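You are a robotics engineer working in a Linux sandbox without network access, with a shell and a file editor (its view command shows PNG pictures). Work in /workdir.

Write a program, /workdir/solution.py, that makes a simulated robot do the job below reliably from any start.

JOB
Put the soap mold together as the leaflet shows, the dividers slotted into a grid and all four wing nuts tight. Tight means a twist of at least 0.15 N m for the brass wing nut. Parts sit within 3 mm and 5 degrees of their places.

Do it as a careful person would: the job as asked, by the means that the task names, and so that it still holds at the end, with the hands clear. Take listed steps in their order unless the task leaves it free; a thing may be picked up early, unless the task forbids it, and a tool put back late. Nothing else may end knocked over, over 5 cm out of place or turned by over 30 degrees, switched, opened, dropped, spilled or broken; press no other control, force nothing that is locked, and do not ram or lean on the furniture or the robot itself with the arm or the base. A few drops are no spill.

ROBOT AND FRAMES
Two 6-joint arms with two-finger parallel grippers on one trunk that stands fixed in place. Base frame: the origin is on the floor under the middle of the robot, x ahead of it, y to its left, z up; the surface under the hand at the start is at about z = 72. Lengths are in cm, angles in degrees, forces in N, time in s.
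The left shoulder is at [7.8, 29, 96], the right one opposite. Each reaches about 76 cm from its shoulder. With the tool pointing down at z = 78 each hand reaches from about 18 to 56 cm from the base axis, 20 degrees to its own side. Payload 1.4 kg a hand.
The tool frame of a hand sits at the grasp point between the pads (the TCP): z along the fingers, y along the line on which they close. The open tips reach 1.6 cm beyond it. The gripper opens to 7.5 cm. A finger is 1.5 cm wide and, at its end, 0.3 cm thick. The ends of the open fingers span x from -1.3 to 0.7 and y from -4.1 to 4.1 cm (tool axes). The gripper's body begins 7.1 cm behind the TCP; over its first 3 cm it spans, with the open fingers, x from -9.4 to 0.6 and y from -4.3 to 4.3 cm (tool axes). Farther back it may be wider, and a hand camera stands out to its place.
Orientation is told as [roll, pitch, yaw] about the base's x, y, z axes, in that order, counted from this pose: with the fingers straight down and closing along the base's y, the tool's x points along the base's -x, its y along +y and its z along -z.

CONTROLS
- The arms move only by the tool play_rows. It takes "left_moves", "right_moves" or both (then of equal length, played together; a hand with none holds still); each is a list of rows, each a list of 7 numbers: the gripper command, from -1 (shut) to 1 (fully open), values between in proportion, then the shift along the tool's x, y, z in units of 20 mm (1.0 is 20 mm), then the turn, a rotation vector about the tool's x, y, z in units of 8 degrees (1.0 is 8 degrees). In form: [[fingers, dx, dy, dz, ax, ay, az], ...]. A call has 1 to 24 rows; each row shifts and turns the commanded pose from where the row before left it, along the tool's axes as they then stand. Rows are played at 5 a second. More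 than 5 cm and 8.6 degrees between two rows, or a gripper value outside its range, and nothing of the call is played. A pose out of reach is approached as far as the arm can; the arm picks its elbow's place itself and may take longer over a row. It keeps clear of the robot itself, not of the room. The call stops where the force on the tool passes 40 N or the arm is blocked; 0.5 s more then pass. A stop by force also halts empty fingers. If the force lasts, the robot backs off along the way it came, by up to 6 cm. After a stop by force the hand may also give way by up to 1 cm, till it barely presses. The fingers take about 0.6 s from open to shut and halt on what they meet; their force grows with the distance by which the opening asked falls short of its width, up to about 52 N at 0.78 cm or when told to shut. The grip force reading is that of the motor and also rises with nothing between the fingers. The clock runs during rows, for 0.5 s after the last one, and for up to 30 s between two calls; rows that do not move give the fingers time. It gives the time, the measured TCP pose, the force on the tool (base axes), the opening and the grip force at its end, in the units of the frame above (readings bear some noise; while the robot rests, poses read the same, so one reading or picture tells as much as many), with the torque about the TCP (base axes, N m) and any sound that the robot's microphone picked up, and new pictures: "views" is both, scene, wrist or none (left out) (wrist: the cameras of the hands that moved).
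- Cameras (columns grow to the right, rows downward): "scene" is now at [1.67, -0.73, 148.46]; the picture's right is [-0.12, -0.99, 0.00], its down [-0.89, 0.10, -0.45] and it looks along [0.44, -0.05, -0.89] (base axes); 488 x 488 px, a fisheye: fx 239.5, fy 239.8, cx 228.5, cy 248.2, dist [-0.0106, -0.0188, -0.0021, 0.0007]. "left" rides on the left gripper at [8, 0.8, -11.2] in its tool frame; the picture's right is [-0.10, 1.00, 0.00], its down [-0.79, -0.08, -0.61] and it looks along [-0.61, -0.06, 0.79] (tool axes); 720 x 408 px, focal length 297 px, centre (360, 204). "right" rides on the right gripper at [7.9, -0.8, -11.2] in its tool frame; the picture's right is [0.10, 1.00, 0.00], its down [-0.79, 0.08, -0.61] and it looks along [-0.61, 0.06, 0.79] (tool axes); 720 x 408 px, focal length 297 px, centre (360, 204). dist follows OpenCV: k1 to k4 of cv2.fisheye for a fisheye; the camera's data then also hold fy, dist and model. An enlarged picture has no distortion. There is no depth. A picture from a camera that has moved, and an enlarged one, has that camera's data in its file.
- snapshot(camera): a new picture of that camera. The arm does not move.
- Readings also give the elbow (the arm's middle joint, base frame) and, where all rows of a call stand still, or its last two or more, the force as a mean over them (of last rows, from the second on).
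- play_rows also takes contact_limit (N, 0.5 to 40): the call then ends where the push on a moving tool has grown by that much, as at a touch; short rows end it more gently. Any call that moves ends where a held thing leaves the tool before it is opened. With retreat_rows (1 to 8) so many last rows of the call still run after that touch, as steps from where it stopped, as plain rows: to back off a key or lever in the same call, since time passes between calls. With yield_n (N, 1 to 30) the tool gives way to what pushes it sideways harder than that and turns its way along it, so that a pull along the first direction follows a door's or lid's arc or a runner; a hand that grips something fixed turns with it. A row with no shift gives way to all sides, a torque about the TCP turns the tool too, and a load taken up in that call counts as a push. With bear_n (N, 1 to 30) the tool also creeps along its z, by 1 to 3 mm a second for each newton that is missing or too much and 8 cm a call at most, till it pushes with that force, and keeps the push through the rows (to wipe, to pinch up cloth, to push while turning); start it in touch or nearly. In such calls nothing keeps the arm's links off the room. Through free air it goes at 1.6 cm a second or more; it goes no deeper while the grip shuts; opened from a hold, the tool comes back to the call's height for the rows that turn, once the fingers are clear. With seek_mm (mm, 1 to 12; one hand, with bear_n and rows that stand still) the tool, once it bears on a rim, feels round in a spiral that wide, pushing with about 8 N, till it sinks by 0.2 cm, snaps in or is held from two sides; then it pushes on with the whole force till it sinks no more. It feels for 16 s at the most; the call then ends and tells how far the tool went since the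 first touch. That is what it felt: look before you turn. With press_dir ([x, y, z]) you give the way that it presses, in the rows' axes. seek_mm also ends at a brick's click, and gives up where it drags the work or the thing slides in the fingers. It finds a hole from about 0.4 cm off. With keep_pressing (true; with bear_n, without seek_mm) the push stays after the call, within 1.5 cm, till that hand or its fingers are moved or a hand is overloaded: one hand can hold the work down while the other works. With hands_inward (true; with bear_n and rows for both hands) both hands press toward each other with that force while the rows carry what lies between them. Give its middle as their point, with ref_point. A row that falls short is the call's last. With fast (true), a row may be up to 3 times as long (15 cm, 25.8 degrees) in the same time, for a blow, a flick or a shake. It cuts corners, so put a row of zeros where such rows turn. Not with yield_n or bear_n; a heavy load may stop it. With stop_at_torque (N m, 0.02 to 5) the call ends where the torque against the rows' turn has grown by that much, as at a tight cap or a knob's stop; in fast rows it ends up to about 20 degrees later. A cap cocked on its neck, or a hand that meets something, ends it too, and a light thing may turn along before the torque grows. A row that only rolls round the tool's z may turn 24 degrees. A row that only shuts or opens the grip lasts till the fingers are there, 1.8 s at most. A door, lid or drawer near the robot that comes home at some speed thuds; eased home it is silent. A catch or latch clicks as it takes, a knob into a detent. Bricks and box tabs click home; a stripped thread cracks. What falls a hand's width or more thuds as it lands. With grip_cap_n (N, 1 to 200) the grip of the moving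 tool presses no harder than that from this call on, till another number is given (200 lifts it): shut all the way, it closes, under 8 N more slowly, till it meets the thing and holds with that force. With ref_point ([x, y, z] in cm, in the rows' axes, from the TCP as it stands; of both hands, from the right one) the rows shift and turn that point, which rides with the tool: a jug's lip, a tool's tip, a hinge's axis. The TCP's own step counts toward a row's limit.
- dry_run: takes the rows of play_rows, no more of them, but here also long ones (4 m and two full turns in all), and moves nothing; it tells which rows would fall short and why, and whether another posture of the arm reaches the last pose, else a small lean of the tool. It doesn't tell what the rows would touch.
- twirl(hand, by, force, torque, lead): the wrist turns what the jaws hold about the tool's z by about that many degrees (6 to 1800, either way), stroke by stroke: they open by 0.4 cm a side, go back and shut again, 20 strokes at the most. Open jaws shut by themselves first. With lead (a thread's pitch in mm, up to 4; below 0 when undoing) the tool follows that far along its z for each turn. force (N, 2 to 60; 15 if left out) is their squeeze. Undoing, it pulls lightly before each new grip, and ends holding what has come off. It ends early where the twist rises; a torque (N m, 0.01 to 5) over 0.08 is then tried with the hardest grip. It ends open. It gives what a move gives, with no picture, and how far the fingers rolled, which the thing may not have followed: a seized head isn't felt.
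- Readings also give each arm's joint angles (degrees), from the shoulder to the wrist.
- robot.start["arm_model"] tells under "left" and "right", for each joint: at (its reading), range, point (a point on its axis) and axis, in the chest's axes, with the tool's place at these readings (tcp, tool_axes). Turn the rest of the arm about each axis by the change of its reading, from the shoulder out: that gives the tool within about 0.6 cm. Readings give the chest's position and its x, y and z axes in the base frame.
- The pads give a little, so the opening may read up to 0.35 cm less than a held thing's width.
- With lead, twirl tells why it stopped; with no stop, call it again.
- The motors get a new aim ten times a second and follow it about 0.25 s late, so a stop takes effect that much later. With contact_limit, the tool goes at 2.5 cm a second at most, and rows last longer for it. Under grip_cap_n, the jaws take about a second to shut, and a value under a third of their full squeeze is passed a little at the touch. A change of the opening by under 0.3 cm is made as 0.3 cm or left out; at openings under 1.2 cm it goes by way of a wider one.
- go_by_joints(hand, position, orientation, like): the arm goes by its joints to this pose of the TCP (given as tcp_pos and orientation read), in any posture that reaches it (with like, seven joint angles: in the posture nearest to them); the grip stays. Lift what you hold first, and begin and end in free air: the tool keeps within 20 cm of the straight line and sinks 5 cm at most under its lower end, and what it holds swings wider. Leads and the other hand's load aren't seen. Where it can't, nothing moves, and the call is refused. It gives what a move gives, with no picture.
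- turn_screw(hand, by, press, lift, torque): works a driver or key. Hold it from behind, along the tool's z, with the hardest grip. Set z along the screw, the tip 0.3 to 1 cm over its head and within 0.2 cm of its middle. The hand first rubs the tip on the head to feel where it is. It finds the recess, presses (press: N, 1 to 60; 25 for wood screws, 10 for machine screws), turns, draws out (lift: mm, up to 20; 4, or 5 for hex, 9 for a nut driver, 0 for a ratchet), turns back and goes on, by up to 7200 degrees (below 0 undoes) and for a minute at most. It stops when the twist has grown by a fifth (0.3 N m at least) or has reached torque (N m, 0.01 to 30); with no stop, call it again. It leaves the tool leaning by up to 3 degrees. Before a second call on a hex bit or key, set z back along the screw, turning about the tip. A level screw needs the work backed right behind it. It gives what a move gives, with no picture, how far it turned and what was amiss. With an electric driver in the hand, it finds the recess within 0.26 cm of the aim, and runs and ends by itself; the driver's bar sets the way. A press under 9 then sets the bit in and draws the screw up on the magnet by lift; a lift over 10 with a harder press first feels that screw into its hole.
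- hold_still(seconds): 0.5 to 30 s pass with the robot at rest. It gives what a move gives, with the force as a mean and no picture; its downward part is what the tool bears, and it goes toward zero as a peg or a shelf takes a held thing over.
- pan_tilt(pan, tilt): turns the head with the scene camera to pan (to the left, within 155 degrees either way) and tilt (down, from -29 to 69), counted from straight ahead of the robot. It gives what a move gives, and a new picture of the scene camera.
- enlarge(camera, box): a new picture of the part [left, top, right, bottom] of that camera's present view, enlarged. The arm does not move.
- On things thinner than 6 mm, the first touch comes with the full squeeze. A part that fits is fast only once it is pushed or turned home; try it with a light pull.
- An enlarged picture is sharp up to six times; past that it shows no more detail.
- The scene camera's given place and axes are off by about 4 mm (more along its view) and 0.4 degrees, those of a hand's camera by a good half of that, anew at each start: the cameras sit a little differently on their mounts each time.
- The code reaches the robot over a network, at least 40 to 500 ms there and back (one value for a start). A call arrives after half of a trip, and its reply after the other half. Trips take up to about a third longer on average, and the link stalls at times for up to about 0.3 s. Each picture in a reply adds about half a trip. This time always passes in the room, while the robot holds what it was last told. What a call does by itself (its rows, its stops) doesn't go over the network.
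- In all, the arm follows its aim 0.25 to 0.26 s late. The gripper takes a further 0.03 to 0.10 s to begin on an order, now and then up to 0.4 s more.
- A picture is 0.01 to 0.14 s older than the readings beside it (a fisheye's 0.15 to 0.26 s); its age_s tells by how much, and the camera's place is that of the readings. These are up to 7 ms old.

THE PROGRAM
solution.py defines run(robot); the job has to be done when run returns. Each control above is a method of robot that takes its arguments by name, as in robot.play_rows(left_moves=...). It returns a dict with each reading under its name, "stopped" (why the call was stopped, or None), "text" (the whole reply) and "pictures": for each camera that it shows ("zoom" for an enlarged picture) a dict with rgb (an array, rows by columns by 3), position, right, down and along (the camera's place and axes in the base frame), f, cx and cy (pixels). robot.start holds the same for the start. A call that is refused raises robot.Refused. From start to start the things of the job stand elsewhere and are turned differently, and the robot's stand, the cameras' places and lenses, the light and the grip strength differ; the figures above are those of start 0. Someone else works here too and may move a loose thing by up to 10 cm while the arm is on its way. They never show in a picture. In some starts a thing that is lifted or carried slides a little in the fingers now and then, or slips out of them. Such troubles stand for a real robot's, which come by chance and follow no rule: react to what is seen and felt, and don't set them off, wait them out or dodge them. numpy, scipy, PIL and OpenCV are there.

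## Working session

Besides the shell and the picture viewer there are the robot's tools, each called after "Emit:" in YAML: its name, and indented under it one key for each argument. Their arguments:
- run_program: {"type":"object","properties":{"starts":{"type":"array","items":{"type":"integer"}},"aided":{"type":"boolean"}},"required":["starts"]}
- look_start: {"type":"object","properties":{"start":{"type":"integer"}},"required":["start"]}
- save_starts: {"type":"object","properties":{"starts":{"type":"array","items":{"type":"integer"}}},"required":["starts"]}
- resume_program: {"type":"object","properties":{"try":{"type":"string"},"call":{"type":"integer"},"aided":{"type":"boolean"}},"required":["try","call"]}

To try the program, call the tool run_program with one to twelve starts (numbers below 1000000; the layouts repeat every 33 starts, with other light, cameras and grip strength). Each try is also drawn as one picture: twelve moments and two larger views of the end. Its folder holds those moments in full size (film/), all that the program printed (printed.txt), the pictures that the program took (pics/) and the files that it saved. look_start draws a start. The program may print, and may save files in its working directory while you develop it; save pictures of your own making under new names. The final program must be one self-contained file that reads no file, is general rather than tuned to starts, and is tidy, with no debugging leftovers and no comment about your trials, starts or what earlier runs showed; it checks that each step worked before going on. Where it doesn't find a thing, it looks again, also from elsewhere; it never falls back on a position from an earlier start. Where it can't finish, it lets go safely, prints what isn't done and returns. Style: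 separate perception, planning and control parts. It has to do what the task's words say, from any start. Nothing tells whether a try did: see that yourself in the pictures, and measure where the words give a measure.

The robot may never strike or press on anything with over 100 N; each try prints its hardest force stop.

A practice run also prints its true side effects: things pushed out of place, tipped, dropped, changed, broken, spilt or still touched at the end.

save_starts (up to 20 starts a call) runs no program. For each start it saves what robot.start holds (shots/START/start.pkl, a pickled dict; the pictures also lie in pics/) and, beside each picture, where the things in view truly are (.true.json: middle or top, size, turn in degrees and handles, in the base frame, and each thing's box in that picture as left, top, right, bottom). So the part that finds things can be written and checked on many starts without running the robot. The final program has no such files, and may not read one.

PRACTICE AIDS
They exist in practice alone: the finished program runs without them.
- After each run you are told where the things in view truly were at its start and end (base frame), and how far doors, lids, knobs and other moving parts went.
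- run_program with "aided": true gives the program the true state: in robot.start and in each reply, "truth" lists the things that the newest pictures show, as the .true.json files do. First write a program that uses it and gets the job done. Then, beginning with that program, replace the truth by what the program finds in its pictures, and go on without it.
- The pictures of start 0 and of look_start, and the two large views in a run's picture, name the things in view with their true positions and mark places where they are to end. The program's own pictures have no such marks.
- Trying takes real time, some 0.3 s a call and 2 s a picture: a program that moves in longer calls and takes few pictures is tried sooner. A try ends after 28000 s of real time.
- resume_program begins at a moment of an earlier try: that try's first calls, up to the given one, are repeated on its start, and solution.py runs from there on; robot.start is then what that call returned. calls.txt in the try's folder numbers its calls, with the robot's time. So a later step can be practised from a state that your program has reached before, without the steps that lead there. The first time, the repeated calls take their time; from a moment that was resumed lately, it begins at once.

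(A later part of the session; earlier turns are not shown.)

```bash
cd /workdir/dev; cat src/f_control.py; cat rig.py; cat e23.py; cat e26.py; cat mk.sh
```

```text
# ======================================================================================
# Control: moving the soft arms and looking through their cameras
# ======================================================================================

LAG = np.array([0.25, 0.3, 0.26, 0.21, 0.29, 0.31]) * DEG   # how far friction holds a joint behind its command
SHOULDER_LAG = 0.011 * DEG                                  # how that grows at the shoulder with each cm of reach
SCATTER = 0.12 * DEG                                        # how unevenly a joint comes to rest
BACKLASH = 0.08 * DEG
ROWS_PER_CALL = 24
OUT_OF_REACH = "a pose was out of reach"
JOINT_CHOICES = [np.array(choice) for choice in itertools.product((False, True), repeat=6)]


class Arm:
    """What is known of one arm: its readings, its command and what it holds."""

    def __init__(self, hand, reply):
        self.hand, self.side = hand, HANDS[hand]
        self.model = ArmModel(self.side)
        self.joints = read_joints(reply, hand)
        self.command = self.joints.copy()
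        self.drive = np.zeros(6)          # the way in which each joint was last driven, from -1 to 1
        self.slack = np.zeros(6)          # the side of its backlash on which each joint stands
        self.trim = np.eye(4)             # what the last look added to the model's tool pose
        self.picture, self.tint = reply["pictures"][hand], np.zeros(3)
        self.mount = inverse(Chain(self.joints, self.side).tool) @ told_pose(self.picture)
        self.width = self.opening = reply[hand + "_grip_width"]
        self.load = self.hold = None      # the held body, and its pose in the tool's axes
        self.settled_hold = None          # that pose as it was at the grip, or after the last plain slide

    @property
    def true_joints(self):
        return self.joints - BACKLASH * self.slack

    @property
    def tool(self):
        return self.trim @ self.model.tool(self.true_joints)

    @property
    def stretched(self):
        """An arm that is nearly straight goes on swaying for a while after a move."""
        return self.joints[2] < -42 * DEG

    @property
    def lag(self):
        reach = length((Chain(self.joints, self.side).tool[:3, 3] - SHOULDER * (1, self.side, 1))[:2])
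        return LAG + SHOULDER_LAG * reach * (np.arange(6) == 1)

    def joints_for(self, tools):
        return self.model.joints_for(inverse(self.trim) @ tools)

    def read(self, reply):
        joints = read_joints(reply, self.hand)
        self.slack = np.clip(self.slack + (joints - self.joints) / (2 * BACKLASH), -1, 1)
        self.joints, self.width = joints, reply[self.hand + "_grip_width"]
        if self.load:
            self.load.pose = self.tool @ self.hold

    def take_hold(self, body, hold):
        self.load, self.hold, self.settled_hold = body, hold, hold
        body.pose = self.tool @ hold

    def press_depth(self, newtons):
        """How far below what it touches the tool is to be led, to press with about that force."""
        return float(np.clip(newtons * Chain(self.joints, self.side).give(Z), 0.15, 1.2))

    def links(self):
        """The arm as it stands, for telling what it hides from the head camera."""
        places = apply(self.model.shoulder, Chain(self.joints + self.model.offsets, self.side).places)
        links = [Body("robot", frame(a, tool_axes(b - a, Y + 0.01 * X)), shape)
                 for a, b, shape in zip(places[1:], places[2:], ARM_LINKS)]
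        return links + [Body("robot", self.tool, CAMERA_STICK)]

    def row_to(self, command):
        step = inverse(Chain(self.command, self.side).tool) @ Chain(command, self.side).tool
        self.command = command
        fingers = np.clip(2 * self.opening / FULL_OPENING - 1, -1, 1)
        return [float(v) for v in (fingers, *step[:3, 3] / 2, *turn_of(step[:3, :3]) / (8 * DEG))]

    def commands_along(self, path):
        """Commands that lead the joints along a path, ahead of them by their friction."""
        commands, before, lag = [], self.joints, self.lag
        for joints in path:
            self.drive = np.clip(self.drive + (joints - before) / SCATTER, -1, 1)
            commands.append(joints + self.drive * lag)
            before = joints
        return commands

    def learn_command(self, moved):
        """After a move in free air the readings show where the command stands."""
        miss = self.joints + self.drive * self.lag - self.command
        self.command = self.command + miss * moved * np.where(np.abs(miss) > 4 * SCATTER, 0.85, 0.35)

    def best_step(self, goal, point, weights):
        """The joint turns that bring the tool nearest to a goal; a joint that turns also adds its scatter."""
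        tool = self.tool
        miss = twist_between(tool, goal)
        miss[:3] = apply(goal @ inverse(tool), point) - point
        miss = weights @ miss
        rates = weights @ Chain(self.true_joints + self.model.offsets, self.side).rates(
            apply(inverse(self.trim @ self.model.shoulder), point))
        best, least = None, np.inf
        for choice in JOINT_CHOICES:
            step = np.zeros(6)
            step[choice] = np.linalg.lstsq(rates[:, choice], miss, rcond=None)[0]
            cost = ((rates @ step - miss) ** 2).sum() + ((rates[:, choice] * SCATTER) ** 2).sum()
            if cost < least:
                best, least = step, cost
        return best, length(miss)


def spaced(side, waypoints, pace, degrees=7.5):
    """Joint angles through waypoints, a row apart at a pace in cm per row, easing in and out."""
    waypoints = np.array(waypoints)
    if np.isnan(waypoints).any():
        raise Trouble("a path leaves the arm's reach")
    dense = [waypoints[0]]
    for a, b in zip(waypoints, waypoints[1:]):
        dense += list(np.linspace(a, b, int(np.abs(b - a).max() / (4 * DEG)) + 2)[1:])
    tools = [Chain(joints, side).tool for joints in dense]
    steps = [twist_between(a, b) for a, b in zip(tools, tools[1:])]
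    times = np.cumsum([0] + [max(length(s[:3]) / pace, length(s[3:]) / (degrees * DEG), 1e-6) for s in steps])
    count = int(np.ceil(times[-1])) + (times[-1] > 3)
    speeds = np.ones(max(count, 1))
    if times[-1] > 3:
        speeds[[0, -1]] = 0.5
    moments = np.cumsum(speeds) / speeds.sum() * times[-1]
    return list(np.column_stack([np.interp(moments, times, column) for column in np.array(dense).T]))


class Rig:
    """The robot: two arms and the head camera."""

    HEAD_TILT = 58
    OVERVIEW = ([68, 175, 218, 325], [158, 175, 308, 325], [250, 175, 400, 325])

    def __init__(self, robot):
        self.robot, self.reply = robot, robot.start
        self.arms = [Arm(hand, robot.start) for hand in HANDS]
        self.head_error, self.tint, self.stop, self.pan = np.eye(4), np.zeros(3), None, 0
        self.fisheye = robot.start["pictures"]["scene"]

    def _read(self, reply):
        self.reply = reply
        for arm in self.arms:
            arm.read(reply)
        return reply

    def send(self, commands, **options):
        """Plays joint commands for one arm or both; tells whether they ran without a stop."""
        rows = {arm: [] for arm in commands}
        for i in range(max(len(path) for path in commands.values())):
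            goals = {arm: path[min(i, len(path) - 1)] for arm, path in commands.items()}
            steps = [twist_between(Chain(arm.command, arm.side).tool, Chain(goal, arm.side).tool)
                     for arm, goal in goals.items()]
            pieces = int(max(max(length(s[:3]) / 4.6, length(s[3:]) / (8.2 * DEG)) for s in steps)) + 1
            for arm, goal in goals.items():
                rows[arm] += [arm.row_to(joints) for joints in np.linspace(arm.command, goal, pieces + 1)[1:]]
        count = len(next(iter(rows.values())))
        for first in range(0, count, ROWS_PER_CALL):
            moves = {arm.hand + "_moves": rows[arm][first:first + ROWS_PER_CALL] for arm in commands}
            last = first + ROWS_PER_CALL >= count
            given = {key: value for key, value in options.items() if last or key != "views"}
            reply = self._read(self.robot.play_rows(**moves, **given))
            self.stop = reply["stopped"] or (OUT_OF_REACH if "out of reach" in reply["text"] else None)
            if self.stop:
                for arm in commands:
                    arm.command, arm.drive = arm.joints.copy(), np.zeros(6)
                return False
        return True

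    def follow(self, paths, free=True, **options):
        """Leads arms along paths of joint angles; free says that they touch nothing."""
        before = {arm: arm.joints for arm in paths}
        done = self.send({arm: arm.commands_along(path) for arm, path in paths.items()}, **options)
        if done and free:
            for arm in paths:
                arm.learn_command(np.abs(arm.joints - before[arm]) > 3 * SCATTER)
        return done

    def line_path(self, arm, goals, pace):
        """Joint angles along straight lines from where the tool is through some poses."""
        poses = [arm.tool]
        for goal in goals:
            start, twist = poses[-1], twist_between(poses[-1], goal)
            count = int(max(length(twist[:3]) / 1.5, length(twist[3:]) / (6 * DEG))) + 1
            poses += [blend(start, goal, (i + 1) / count) for i in range(count)]
        return spaced(arm.side, [arm.joints, *arm.joints_for(np.array(poses[1:]))], pace)

    def line(self, arm, *goals, pace=1.5, free=True, **options):
        return self.follow({arm: self.line_path(arm, goals, pace)}, free, **options)

    def nudge(self, arm, goal, point, tolerances, free=True):
        """Turns single joints to bring a point, given in the tool's axes, toward its place at a goal.

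        The tolerances are for shifts along and turns about three axes: along the pads, across them, and up.
        Tells False if there is nothing to gain.
        """
        across = unit(goal[:3, 1] * (1, 1, 0))
        weights = np.kron(np.eye(2), [np.cross(across, Z), across, Z]) / np.array(tolerances)[:, None]
        step, miss = arm.best_step(goal, apply(arm.tool, point), weights)
        if miss < 1.2 or not step.any():
            return False
        before, moved = arm.joints, step != 0
        arm.drive = np.where(moved, np.sign(step), 0.5 * arm.drive)
        backlash = moved * BACKLASH * (arm.drive - arm.slack)
        done = self.send({arm: [before + step + backlash + arm.drive * arm.lag]})
        if done and free:
            arm.learn_command(moved * np.where(np.abs(arm.joints - before) > SCATTER, 1, 0.7))
        return done

    def settle(self, arm, goal, point, tolerances, tries):
        for _ in range(tries):
            if not self.nudge(arm, goal, point, tolerances):
                break

    def press(self, arm, newtons):
        """Bears straight down from where the arm stands."""
        bend = Chain(arm.joints, arm.side).bend(-Z * newtons)
        arm.drive = np.sign(bend) * (np.abs(bend) > 0.7 * arm.lag)
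        return self.send({arm: [arm.joints + share * bend + arm.drive * arm.lag for share in (0.5, 1)]})

    def land(self, arm, tools, newtons):
        """Leads the tool through some poses, a row apart, and bears down at the last one."""
        path = arm.joints_for(np.array(tools))
        if np.isnan(path).any():
            raise Trouble("a path leaves the arm's reach")
        commands, bend = arm.commands_along(path), Chain(path[-1], arm.side).bend(-Z * newtons)
        return self.send({arm: commands + [commands[-1] + share * bend for share in (0.2, 0.6, 1)]})

    def pause(self, seconds):
        self._read(self.robot.hold_still(seconds=seconds))

    def set_opening(self, arms, opening, **options):
        """Opens the fingers to a width, or shuts them."""
        for arm in arms:
            arm.opening = opening
        self.send({arm: [arm.command] for arm in arms}, **options)

    # ---- cameras ----

    def hand_view(self, arm, picture=None):
        picture = picture or self.robot.snapshot(camera=arm.hand)["pictures"][arm.hand]
        return View(picture, arm.tool @ arm.mount, gripper_bodies(arm.tool, arm.width), tint=arm.tint)

    def close_view(self, arm, point, span):
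        """An enlarged picture of a hand's camera that shows a span in cm round a point."""
        whole = View(arm.picture, arm.tool @ arm.mount)
        pixel, depth = whole.project(point)
        half = np.clip(span * whole.f / depth / whole.size[1], 1 / 6, 0.9) * whole.size / 2
        middle = np.clip(pixel, half, whole.size - half)
        box = [int(v) for v in (*(middle - half), *(middle + half))]
        return self.hand_view(arm, self.robot.enlarge(camera=arm.hand, box=box)["pictures"]["zoom"])

    def aim_head(self, pan):
        self.pan = pan
        self.fisheye = self._read(self.robot.pan_tilt(pan=pan, tilt=self.HEAD_TILT))["pictures"]["scene"]

    def head_view(self, box):
        picture = self.robot.enlarge(camera="scene", box=[int(v) for v in box])["pictures"]["zoom"]
        return View(picture, self.head_error @ told_pose(picture),
                    [body for arm in self.arms for body in gripper_bodies(arm.tool, arm.width)],
                    [body for arm in self.arms for body in arm.links()], self.tint)

    def head_view_of(self, point, span):
        """An enlarged picture of the head camera that shows a span in cm round a point."""
        local = apply(inverse(self.head_error @ told_pose(self.fisheye)), point)
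        middle = unit(local[:2]) * angle_between(local, Z) * self.fisheye["f"] + (self.fisheye["cx"], self.fisheye["cy"])
        half = max(span / 2 / length(local) * self.fisheye["f"], 41)
        return self.head_view([*(middle - half), *(middle + half)])

    def overview(self):
        return [self.head_view(box) for box in self.OVERVIEW]



# ---- experiment harness ----
import pickle, time
np.set_printoptions(precision=2,suppress=True,linewidth=200)
def tw(a,b): return twist_between(a,b)*[1,1,1,57.3,57.3,57.3]
TAP=[];MAX_CALLS=[500];MAX_WALL=[1500];T0=time.time()
class Budget(BaseException): pass
class Tap:
    def __init__(s,robot): s._r=robot; s.log=[('start',{},robot.start,None)]; s.start=robot.start; s.Refused=robot.Refused; s.truth=robot.start.get('truth',[]); s.seen={}; s.time=0; s.looks=[]
    def __getattr__(s,name):
        f=getattr(s._r,name)
        def call(**kw):
            if len(s.log)==2: globals()['T0']=time.time()
            if len(s.log)>1 and len(s.log)>MAX_CALLS[0] or len(s.log)>1 and time.time()-T0>MAX_WALL[0]: raise Budget('%d calls %.0f s wall'%(len(s.log),time.time()-T0))
            r=f(**kw); s.log.append((name,kw,{k:v for k,v in r.items() if k!='pictures'},None))
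            if r.get('truth'): s.truth=r['truth']
            s.time=r.get('time',s.time)
            return r
        return call
TRACE=open('trace.txt','w')
def report(*a): print('%d %.0fs'%(len(TAP[0].log)-1,TAP[0].time),*a,flush=True,file=TRACE)
NAMES={'long wall':'long mold','short wall':'short mold','bar':'bar','white divider':'white','green divider':'green','nut':'nut','base':'base'}
LASTB=[None]
def true_of(body):
    c=[t for t in TAP[0].truth if NAMES[body.kind] in t['name']]
    return min(c,key=lambda t:length(np.array(t['centre'])-body.position)) if c else None
def truth_miss(hands,arm):
    t,b=true_of(arm.load),true_of(hands.bench.base) or LASTB[0];LASTB[0]=b
    if not t or not b: return ''
    B=flat(*b['centre'][:2],72,(b['yaw']+90)*DEG)
    mid=apply(arm.load.pose,(arm.load.shape.low+arm.load.shape.high)/2)
    return 'err %s t%s'%(mid-hands.bench.base.position-np.array(t['centre'])+B[:3,3],t['tilt'])
def say(rig,arm,tag=''):
    r=rig.reply;h=arm.hand
    report(tag,'p',arm.tool[:3,3],'o',tool_degrees(arm.tool[:3,:3]),'F',r[h+'_ft_force'],'T',r[h+'_ft_torque'],'w',arm.width,r['stopped'] or '')
def overlay(view,targets,scenery=(),gap=4.0):
    im=np.ascontiguousarray(view.rgb.astype(np.uint8)[...,::-1])
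    e=Edges(view,targets,scenery,gap)
    if len(e.owner):
        for p,q in zip(e.pixels,e.scores(1).max(1)):
            cv2.circle(im,tuple(int(v) for v in np.rint(p*16)),12,(0,int(255*min(1,q*2)),int(255*min(1,2-2*q))),-1,cv2.LINE_AA,4)
    return im
_look=Hands.look
def _logged_look(self,arm,*a,**k):
    before=dict(things=[(b.kind,b.pose) for b in self.bench.things],tool=arm.tool,load=self.bench.things.index(arm.load) if arm.load else None)
    m=_look(self,arm,*a,**k);n=len(TAP[0].log)-1
    for i,v in enumerate(self.views):
        cv2.imwrite('look_%04d_%d.jpg'%(n,i),overlay(v,m.targets,self.bench.things),[1,88])
    return m
Hands.look=_logged_look
def save_state(rig,bench,name):
    st=dict(n=len(TAP[0].log)-1,things=[(b.kind,b.pose) for b in bench.things],fitted=[bench.things.index(b) for b in bench.fitted],tight=[bench.things.index(b) for b in bench.tight],head=rig.head_error,tint=rig.tint,fisheye=rig.fisheye,
      arms=[dict({k:v for k,v in a.__dict__.items() if k not in('model','load')},m=a.model.__dict__,load=bench.things.index(a.load) if a.load else None) for a in rig.arms])
    for a in st['arms']: a['picture']=dict(a['picture'],rgb=a['picture']['rgb'].shape)
    st['fisheye']=dict(st['fisheye'],rgb=st['fisheye']['rgb'].shape)
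    pickle.dump(st,open('state_%04d_%s.pkl'%(st['n'],name),'wb'))
def load_state(robot,st):
    bench=Bench([Body(k,p) for k,p in st['things']]);bench.fitted=[bench.things[i] for i in st['fitted']]
    bench.tight=[bench.things[i] for i in st.get('tight',[])]
    rig=Rig.__new__(Rig);rig.pan=0;rig.robot,rig.reply,rig.head_error=robot,robot.start,st['head'];rig.arms=[];rig.stop=None;rig.tint=st.get('tint',np.array([0,.05,.02]))
    rig.fisheye=dict(st['fisheye'],rgb=np.zeros(st['fisheye']['rgb'],np.uint8))
    for d in st['arms']:
        a=Arm.__new__(Arm);d=dict(d);a.model=ArmModel(d['side']);a.model.__dict__.update(d.pop('m'));a.__dict__.update(d)
        a.picture=dict(a.picture,rgb=np.zeros(a.picture['rgb'],np.uint8))
        a.tint=d.get('tint',np.array([0,.05,0]) if d['side']>0 else np.array([0,-.12,.11]))
        a.load=None if d['load'] is None else bench.things[d['load']];rig.arms.append(a)
    return rig,bench
job_run=run
def run(robot):
    global T0
    robot.start.get('time');T0=time.time()
    t=Tap(robot);TAP.append(t)
    try: go(t)
    except Budget as e: print('BUDGET',e)
    except Exception as e:
        import traceback
        print('EXC',repr(e),[(f.name,f.lineno) for f in traceback.extract_tb(e.__traceback__)][-6:])
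    finally: print('wall %.0f s, cpu %.0f s, %d calls'%(time.time()-T0,time.process_time(),len(t.log))); pickle.dump(t.log,open('log.pkl','wb'))
def resume(robot):
    st=min(STATES,key=lambda s:sum(np.abs(a['joints']-read_joints(robot.start,a['hand'])).sum() for a in s['arms']))
    return load_state(robot,st)
def go(robot):
    MAX_CALLS[0]=700;MAX_WALL[0]=1500
    job=resumed_job(robot)
    try: job.run();print('DONE')
    except Trouble as e: job.give_up(e)
def go(robot):
    job=resumed_job(robot);rig,hands=job.rig,job.hands;L,R=rig.arms
    rig._read(robot.start)
    for a in rig.arms: a.command=a.joints.copy();a.load=None;a.opening=5.5
    for a in rig.arms: hands.park(a)
    def tool(a,x,back,z=92,yaw=0):
        ap=turn(Z*yaw)@np.array([0,-a.side*.707,-.707]);cl=turn(Z*yaw)@np.array([0,.707,-a.side*.707])
        return frame(np.array([40,0,z])+turn(Z*yaw)@X*x-ap*back,tool_axes(ap,cl))
    def txt(): return [l for l in rig.reply['text'].split('\n') if not l.startswith(('left_','right_','time','chest','head','truth','left joints','right joints'))]
    def shots():
        for a in rig.arms: robot.snapshot(camera=a.hand)
        rig.head_view_of(np.array([40,0,98]),50)
    R.opening=4.6;L.opening=3.0
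    hands.travel(R,tool(R,4,0),alone=False);say(rig,R,'giver')
    hands.travel(L,tool(L,-4,12),alone=False);say(rig,L,'taker');shots()
    for x in (-4,-2,-1,0,1):
        ok=rig.line(L,tool(L,x,5));ok=rig.line(L,tool(L,x,0))
        print(x,ok,tw(tool(L,x,0),L.tool),rig.reply['left_tcp_pos'],rig.reply['right_tcp_pos'],txt())
        if x in(-2,1): shots()
        rig.line(L,tool(L,x,5))
    for x in (12,10,9,8):
        ok=rig.line(L,tool(L,x,8));ok=rig.line(L,tool(L,x,0))
        print(x,ok,tw(tool(L,x,0),L.tool),rig.reply['left_tcp_pos'],rig.reply['right_tcp_pos'],txt())
        rig.line(L,tool(L,x,8))
    rig.line(L,tool(L,0,14))
    # side view of the right wrist
    hands.park(L)
    q=np.array([45,30,20,-50,0,0])*DEG
    hands._fly(R,R.model.joints_for(frame((42,-12,88),TOOL_DOWN)))
    hands._fly(L,L.model.joints_for(frame((42,22,104),tool_axes((0,-1,-.15),(0,.15,-1)))))
    shots();save_state(rig,job.bench,'side')
    hands.park(L)
#!/bin/sh
# usage: mk.sh eN [state.pkl ...]
cd /workdir; E=$1; shift; cat dev/src/*.py dev/rig.py > solution.py
python3 -c "
import base64,sys,pickle,zlib
print('import base64,zlib\nSTATES=pickle.loads(zlib.decompress(base64.b64decode(%r)))'%base64.b64encode(zlib.compress(pickle.dumps([pickle.load(open(f,'rb')) for f in sys.argv[1:]]))))" "$@" >> solution.py
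cat dev/explib2.py dev/$E.py >> solution.py; python3 -m py_compile solution.py
```

```bash
cd /workdir/dev; cat explib2.py; cat e22.py; grep -n "^def \|^class \|^[A-Z_]* *=\|    def " src/d_arm.py; cat lib.py | head -80; cat t52.py; cat ed.py
```

```text
def short(t): return t and (t['centre'],t['yaw'],t.get('tilt'))
def resumed_job(robot):
    rig,bench=resume(robot);job=Job.__new__(Job)
    job.rig,job.arms,job.bench,job.hands,job.pick,job.false_leads=rig,rig.arms,bench,Hands(rig,bench),None,[]
    job.get_bearings=lambda:None
    if bench.fitted: job.bring_base_near=lambda:None
    return job
def go(robot):
    MAX_CALLS[0]=1500;MAX_WALL[0]=3600
    job_run(robot)
5:HANDS = {"left": 1, "right": -1}
6:SHOULDER = np.array([6.0, 30.0, 96.0])
9:LINKS = (SHOULDER_LINK, UPPER_ARM, FOREARM, WRIST_LINK, 0 * Z, HAND_LINK)
10:JOINT_AXES = (Z, Y, Y, Y, X, Z)
11:JOINT_LOW = np.array([-140, -88, -88, -178, -88, -118]) * DEG
12:JOINT_HIGH = np.array([140, 118, 85, -2, 88, 118]) * DEG
13:STIFFNESS = np.array([8000, 8000, 8000, 2500, 1000, 1000])      # of the joints, in N cm per radian
14:TRUNK = (17.2, 45.0, 87.0)                                      # the hands must stay beyond one of these
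15:WRIST_BAR = (14.5, 45.0, 86.0)                                  # a box that the wrists must keep away from
16:HAND_OUTLINE = np.array([(x, y * side, z) for side in both(1) for x, y, z in [
20:def joints_from_reading(degrees, side):
26:def joints_as_reading(joints, side):
31:class Chain:
34:    def __init__(self, joints, side):
43:    def give(self, direction):
47:    def bend(self, force):
51:    def rates(self, point=None):
57:def solve_joints(tools, side):
77:def read_tools(joints, side):
86:def wrist_axes(joints):
91:def body_margin(joints, side):
104:def joint_margin(joints):
111:def read_joints(reply, hand):
125:class ArmModel:
134:    def __init__(self, side, errors=np.zeros(18)):
139:    def tool(self, joints):
142:    def joints_for(self, tools):
146:    def learnt(cls, side, sightings):
148:        def misses(sigmas):
import glob,pickle,json,sys,time,os
_src=''.join(open(f).read() for f in sorted(glob.glob('/workdir/dev/src/*.py')))
open('/tmp/_built.py','w').write(_src)
exec(compile(_src,'/tmp/_built.py','exec'))
np.set_printoptions(precision=2,suppress=True,linewidth=200)
KIND={'long mold wall':'long wall','short mold wall':'short wall','dark clamp bar':'bar','long white divider':'white divider','short green divider':'green divider'}
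def nut_lying(c,yaw):
    ax=np.array([np.cos(yaw),np.sin(yaw),0]); return frame(np.array([c[0],c[1],72.75])-0.95*ax,np.column_stack([np.cross(Z,ax),Z,ax]))
def truth_bodies(T):
    out=[]
    for t in T:
        c=t['centre'];y=t['yaw']*DEG
        if t['name'] in KIND: out.append(Body(KIND[t['name']],flat(*c,y)))
        elif 'nut' in t['name']: out.append(Body('nut',nut_lying(c,y-np.pi/2)))
        elif 'base' in t['name']: out.append(Body('base',flat(c[0],c[1],72,y+np.pi/2)))
        elif 'narrow' in t['name']: out.append(Body('white rack',flat(c[0],c[1],72,y+np.pi/2)))
        elif 'wide' in t['name']: out.append(Body('green rack',flat(c[0],c[1],72,y+np.pi/2)))
    return out
def overlay(view,targets,scenery=(),k=2,gap=4.0,score=True):
    im=cv2.resize(view.rgb.astype(np.uint8)[...,::-1],None,fx=k,fy=k,interpolation=cv2.INTER_CUBIC)
    e=Edges(view,targets,scenery,gap)
    if len(e.owner):
        s=e.scores(1).max(1)
        for p,q in zip(e.pixels,s):
            c=tuple(int(v) for v in np.rint(((p+.5)*k-.5)*16))
            cv2.circle(im,c,14 if k>1 else 8,(0,int(255*min(1,q*2)),int(255*min(1,2-2*q))) if score else (255,0,255),-1,cv2.LINE_AA,4)
    return im
sys.path.insert(0,'/workdir/dev')
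from mont import mont
def start0():
    L=pickle.load(open('/workdir/runs/008_start0/log.pkl','rb'))
    B=[b for b in truth_bodies(L[0][2]['truth'])]
    return B+[Body('base',flat(55,-2,72)),Body('white rack',flat(49.5,31.6,72,2*DEG)),Body('green rack',flat(46.2,-27.2,72,5*DEG))]

def read_tool(r,h): return frame(r[h+'_tcp_pos'],tool_rotation(r[h+'_orientation']))
def wrist_view(r,h,key=None):
    return View(r['pictures'][key or h],blockers=gripper_bodies(read_tool(r,h),r[h+'_grip_width']))
def tw(a,b): return twist_between(a,b)*[1,1,1,57.3,57.3,57.3]
def draw_layout(things,title='',k=3.0,extra=()):
    W,H=int(150*k),int(92*k)
    im=np.full((H,W,3),235,np.uint8)
    f=lambda p:np.rint(np.column_stack([(72-p[:,1])*k,(97-p[:,0])*k])*16).astype(np.int32)
    for s in (1,-1):
        for r in (49,61): cv2.circle(im,tuple(int(v) for v in f(np.array([[6,30*s]]))[0]),int(r*k*16),(190,190,190),1,cv2.LINE_AA,4)
    col={'base':(60,110,160),'long wall':(60,170,230),'short wall':(30,140,255),'bar':(40,40,80),'nut':(0,0,255),'white divider':(255,255,255),'green divider':(0,160,0),'leaflet':(200,180,180),'white rack':(150,150,150),'green rack':(150,150,150)}
    for b in things:
        cv2.fillConvexPoly(im,f(footprint(b)),col[b.kind],cv2.LINE_AA,4)
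        if b.kind.endswith('wall'):
            p=f(apply(b.pose,[(0,0,0),(0,-2.5,0)]));cv2.line(im,tuple(map(int,p[0])),tuple(map(int,p[1])),(0,0,0),1,cv2.LINE_AA,4)
        if b.kind=='nut':
            p=f(apply(b.pose,[(0,0,0),(0,0,4)]));cv2.line(im,tuple(map(int,p[0])),tuple(map(int,p[1])),(0,0,0),1,cv2.LINE_AA,4)
    for b in extra: cv2.polylines(im,[f(footprint(b))],True,(200,0,200),1,cv2.LINE_AA,4)
    cv2.putText(im,title,(4,14),0,.5,(0,0,0),1,cv2.LINE_AA);cv2.rectangle(im,(0,0),(W-1,H-1),(0,0,0))
    return im
def layouts():
    return {k:[Body(a,p) for a,p in v] for k,v in pickle.load(open('/workdir/dev/layouts.pkl','rb')).items()}

from PIL import Image
def pic_groups(run):
    g={}
    for f in sorted(glob.glob(run+'/pics/*.png'),key=lambda f:int(os.path.basename(f).split('_')[0])):
        n,c=os.path.basename(f)[:-4].split('_');g.setdefault(int(n),{})[c]=f
    return list(g.values())
def load_pic(f):
    d=json.load(open(f[:-4]+'.json'));d['rgb']=np.array(Image.open(f).convert('RGB'));return d
class Replay:
    def __init__(s,run):
        run='/workdir/runs/'+run;s.L=pickle.load(open(run+'/log.pkl','rb'));s.G=pic_groups(run);s.i=0;s.g=0;s.start=s.L[0][2]
    def __getattr__(s,name):
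        def call(**kw):
            s.i+=1;n,k,r,_=s.L[s.i];assert n==name,(s.i,n,name);r=dict(r)
            if n in('snapshot','enlarge','pan_tilt') or k.get('views'):
                s.g+=1;r['pictures']={c:load_pic(f) for c,f in s.G[s.g].items()}
            return r
        return call
def replay_calib(run):
    robot=Replay(run);rig=Rig(robot)
    rig.follow({a:spaced(a.side,[a.joints,posture(PARKED,a.side)],3.5) for a in rig.arms})
    rig.aim_head();V=rig.overview();things=survey(V)
    sights=calibrate(rig,things,V)
from lib import *
rig,bench=state_only('040_start36',161)
for a in rig.arms: a.trim=np.eye(4)
rng=np.random.default_rng(int(sys.argv[1]))
for kind in sys.argv[2:]:
    kind={'s':'short wall','g':'green divider','w':'white divider','b':'bar','l':'long wall'}[kind]
    b=bench.loose(kind)[0] if kind!='long wall' else bench.fitted.pop()
    b.pose=shifted(rest_pose(kind,turn(X*np.pi/2)),(30,33,0))
    t0=time.time()
    r=Route(rig.arms,b,sum(bench.free_seats(kind),[]),Terrain([bench.base]),None,[grown(footprint(bench.base),3)])
    r._explore();n=len(GRASPS[kind])
    print(kind,'%.1fs'%(time.time()-t0),len(r.grasps))
    for nm,sl in(('top',slice(0,n)),('bottom',slice(n,2*n)),('P',slice(2*n,None))):
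        h=r._onward()[:,sl];print(' ',nm,np.isfinite(h).mean(1),np.percentile(np.minimum(h,99),[0,25,50,75]))
    for i in range(6):
        side=rng.choice([-1,1])
        b.pose=shifted(rest_pose(kind,turn(Z*rng.uniform(0,6.28))@turn(X*np.pi/2*rng.choice([-1,1]))),(rng.uniform(28,55),side*rng.uniform(30,42),0))
        t0=time.time();c,p=r.pick()
        if p is None: print('  none',b.position,yaw_of(b.pose)/DEG);continue
        a=p.arm;a.load,a.hold=b,inverse(p.grasp);m=r.move(a);a.load=None
        print('  %.1f'%c,a.hand,'%.1fs'%(time.time()-t0),b.position[:2],p.grasp[:3,3],p.grasp[:3,2],p.skew/DEG,m.purpose,m.pose[:2,3],round(yaw_of(m.pose)/DEG),m.grasp[:3,3],m.grasp[:3,2])
def sub(f,a,b):
    f='/workdir/dev/src/'+{'a':'a_geometry','b':'b_models','c':'c_vision','c2':'c_vision2','d':'d_arm','e':'e_plan','f':'f_control','g':'g_calib','h':'h_skills','i':'i_job'}[f]+'.py' if len(f)<3 else f
    s=open(f).read(); assert s.count(a)==1,(f,a,s.count(a)); open(f,'w').write(s.replace(a,b))
def between(f,a,z,b):
    """replace from the start of a up to (not including) z"""
    f='/workdir/dev/src/'+{'a':'a_geometry','b':'b_models','c':'c_vision','c2':'c_vision2','d':'d_arm','e':'e_plan','f':'f_control','g':'g_calib','h':'h_skills','i':'i_job'}[f]+'.py' if len(f)<3 else f
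    s=open(f).read(); assert s.count(a)==1,(f,a,s.count(a)); i=s.index(a); j=s.index(z,i+1) if z else len(s); open(f,'w').write(s[:i]+b+s[j:])
```

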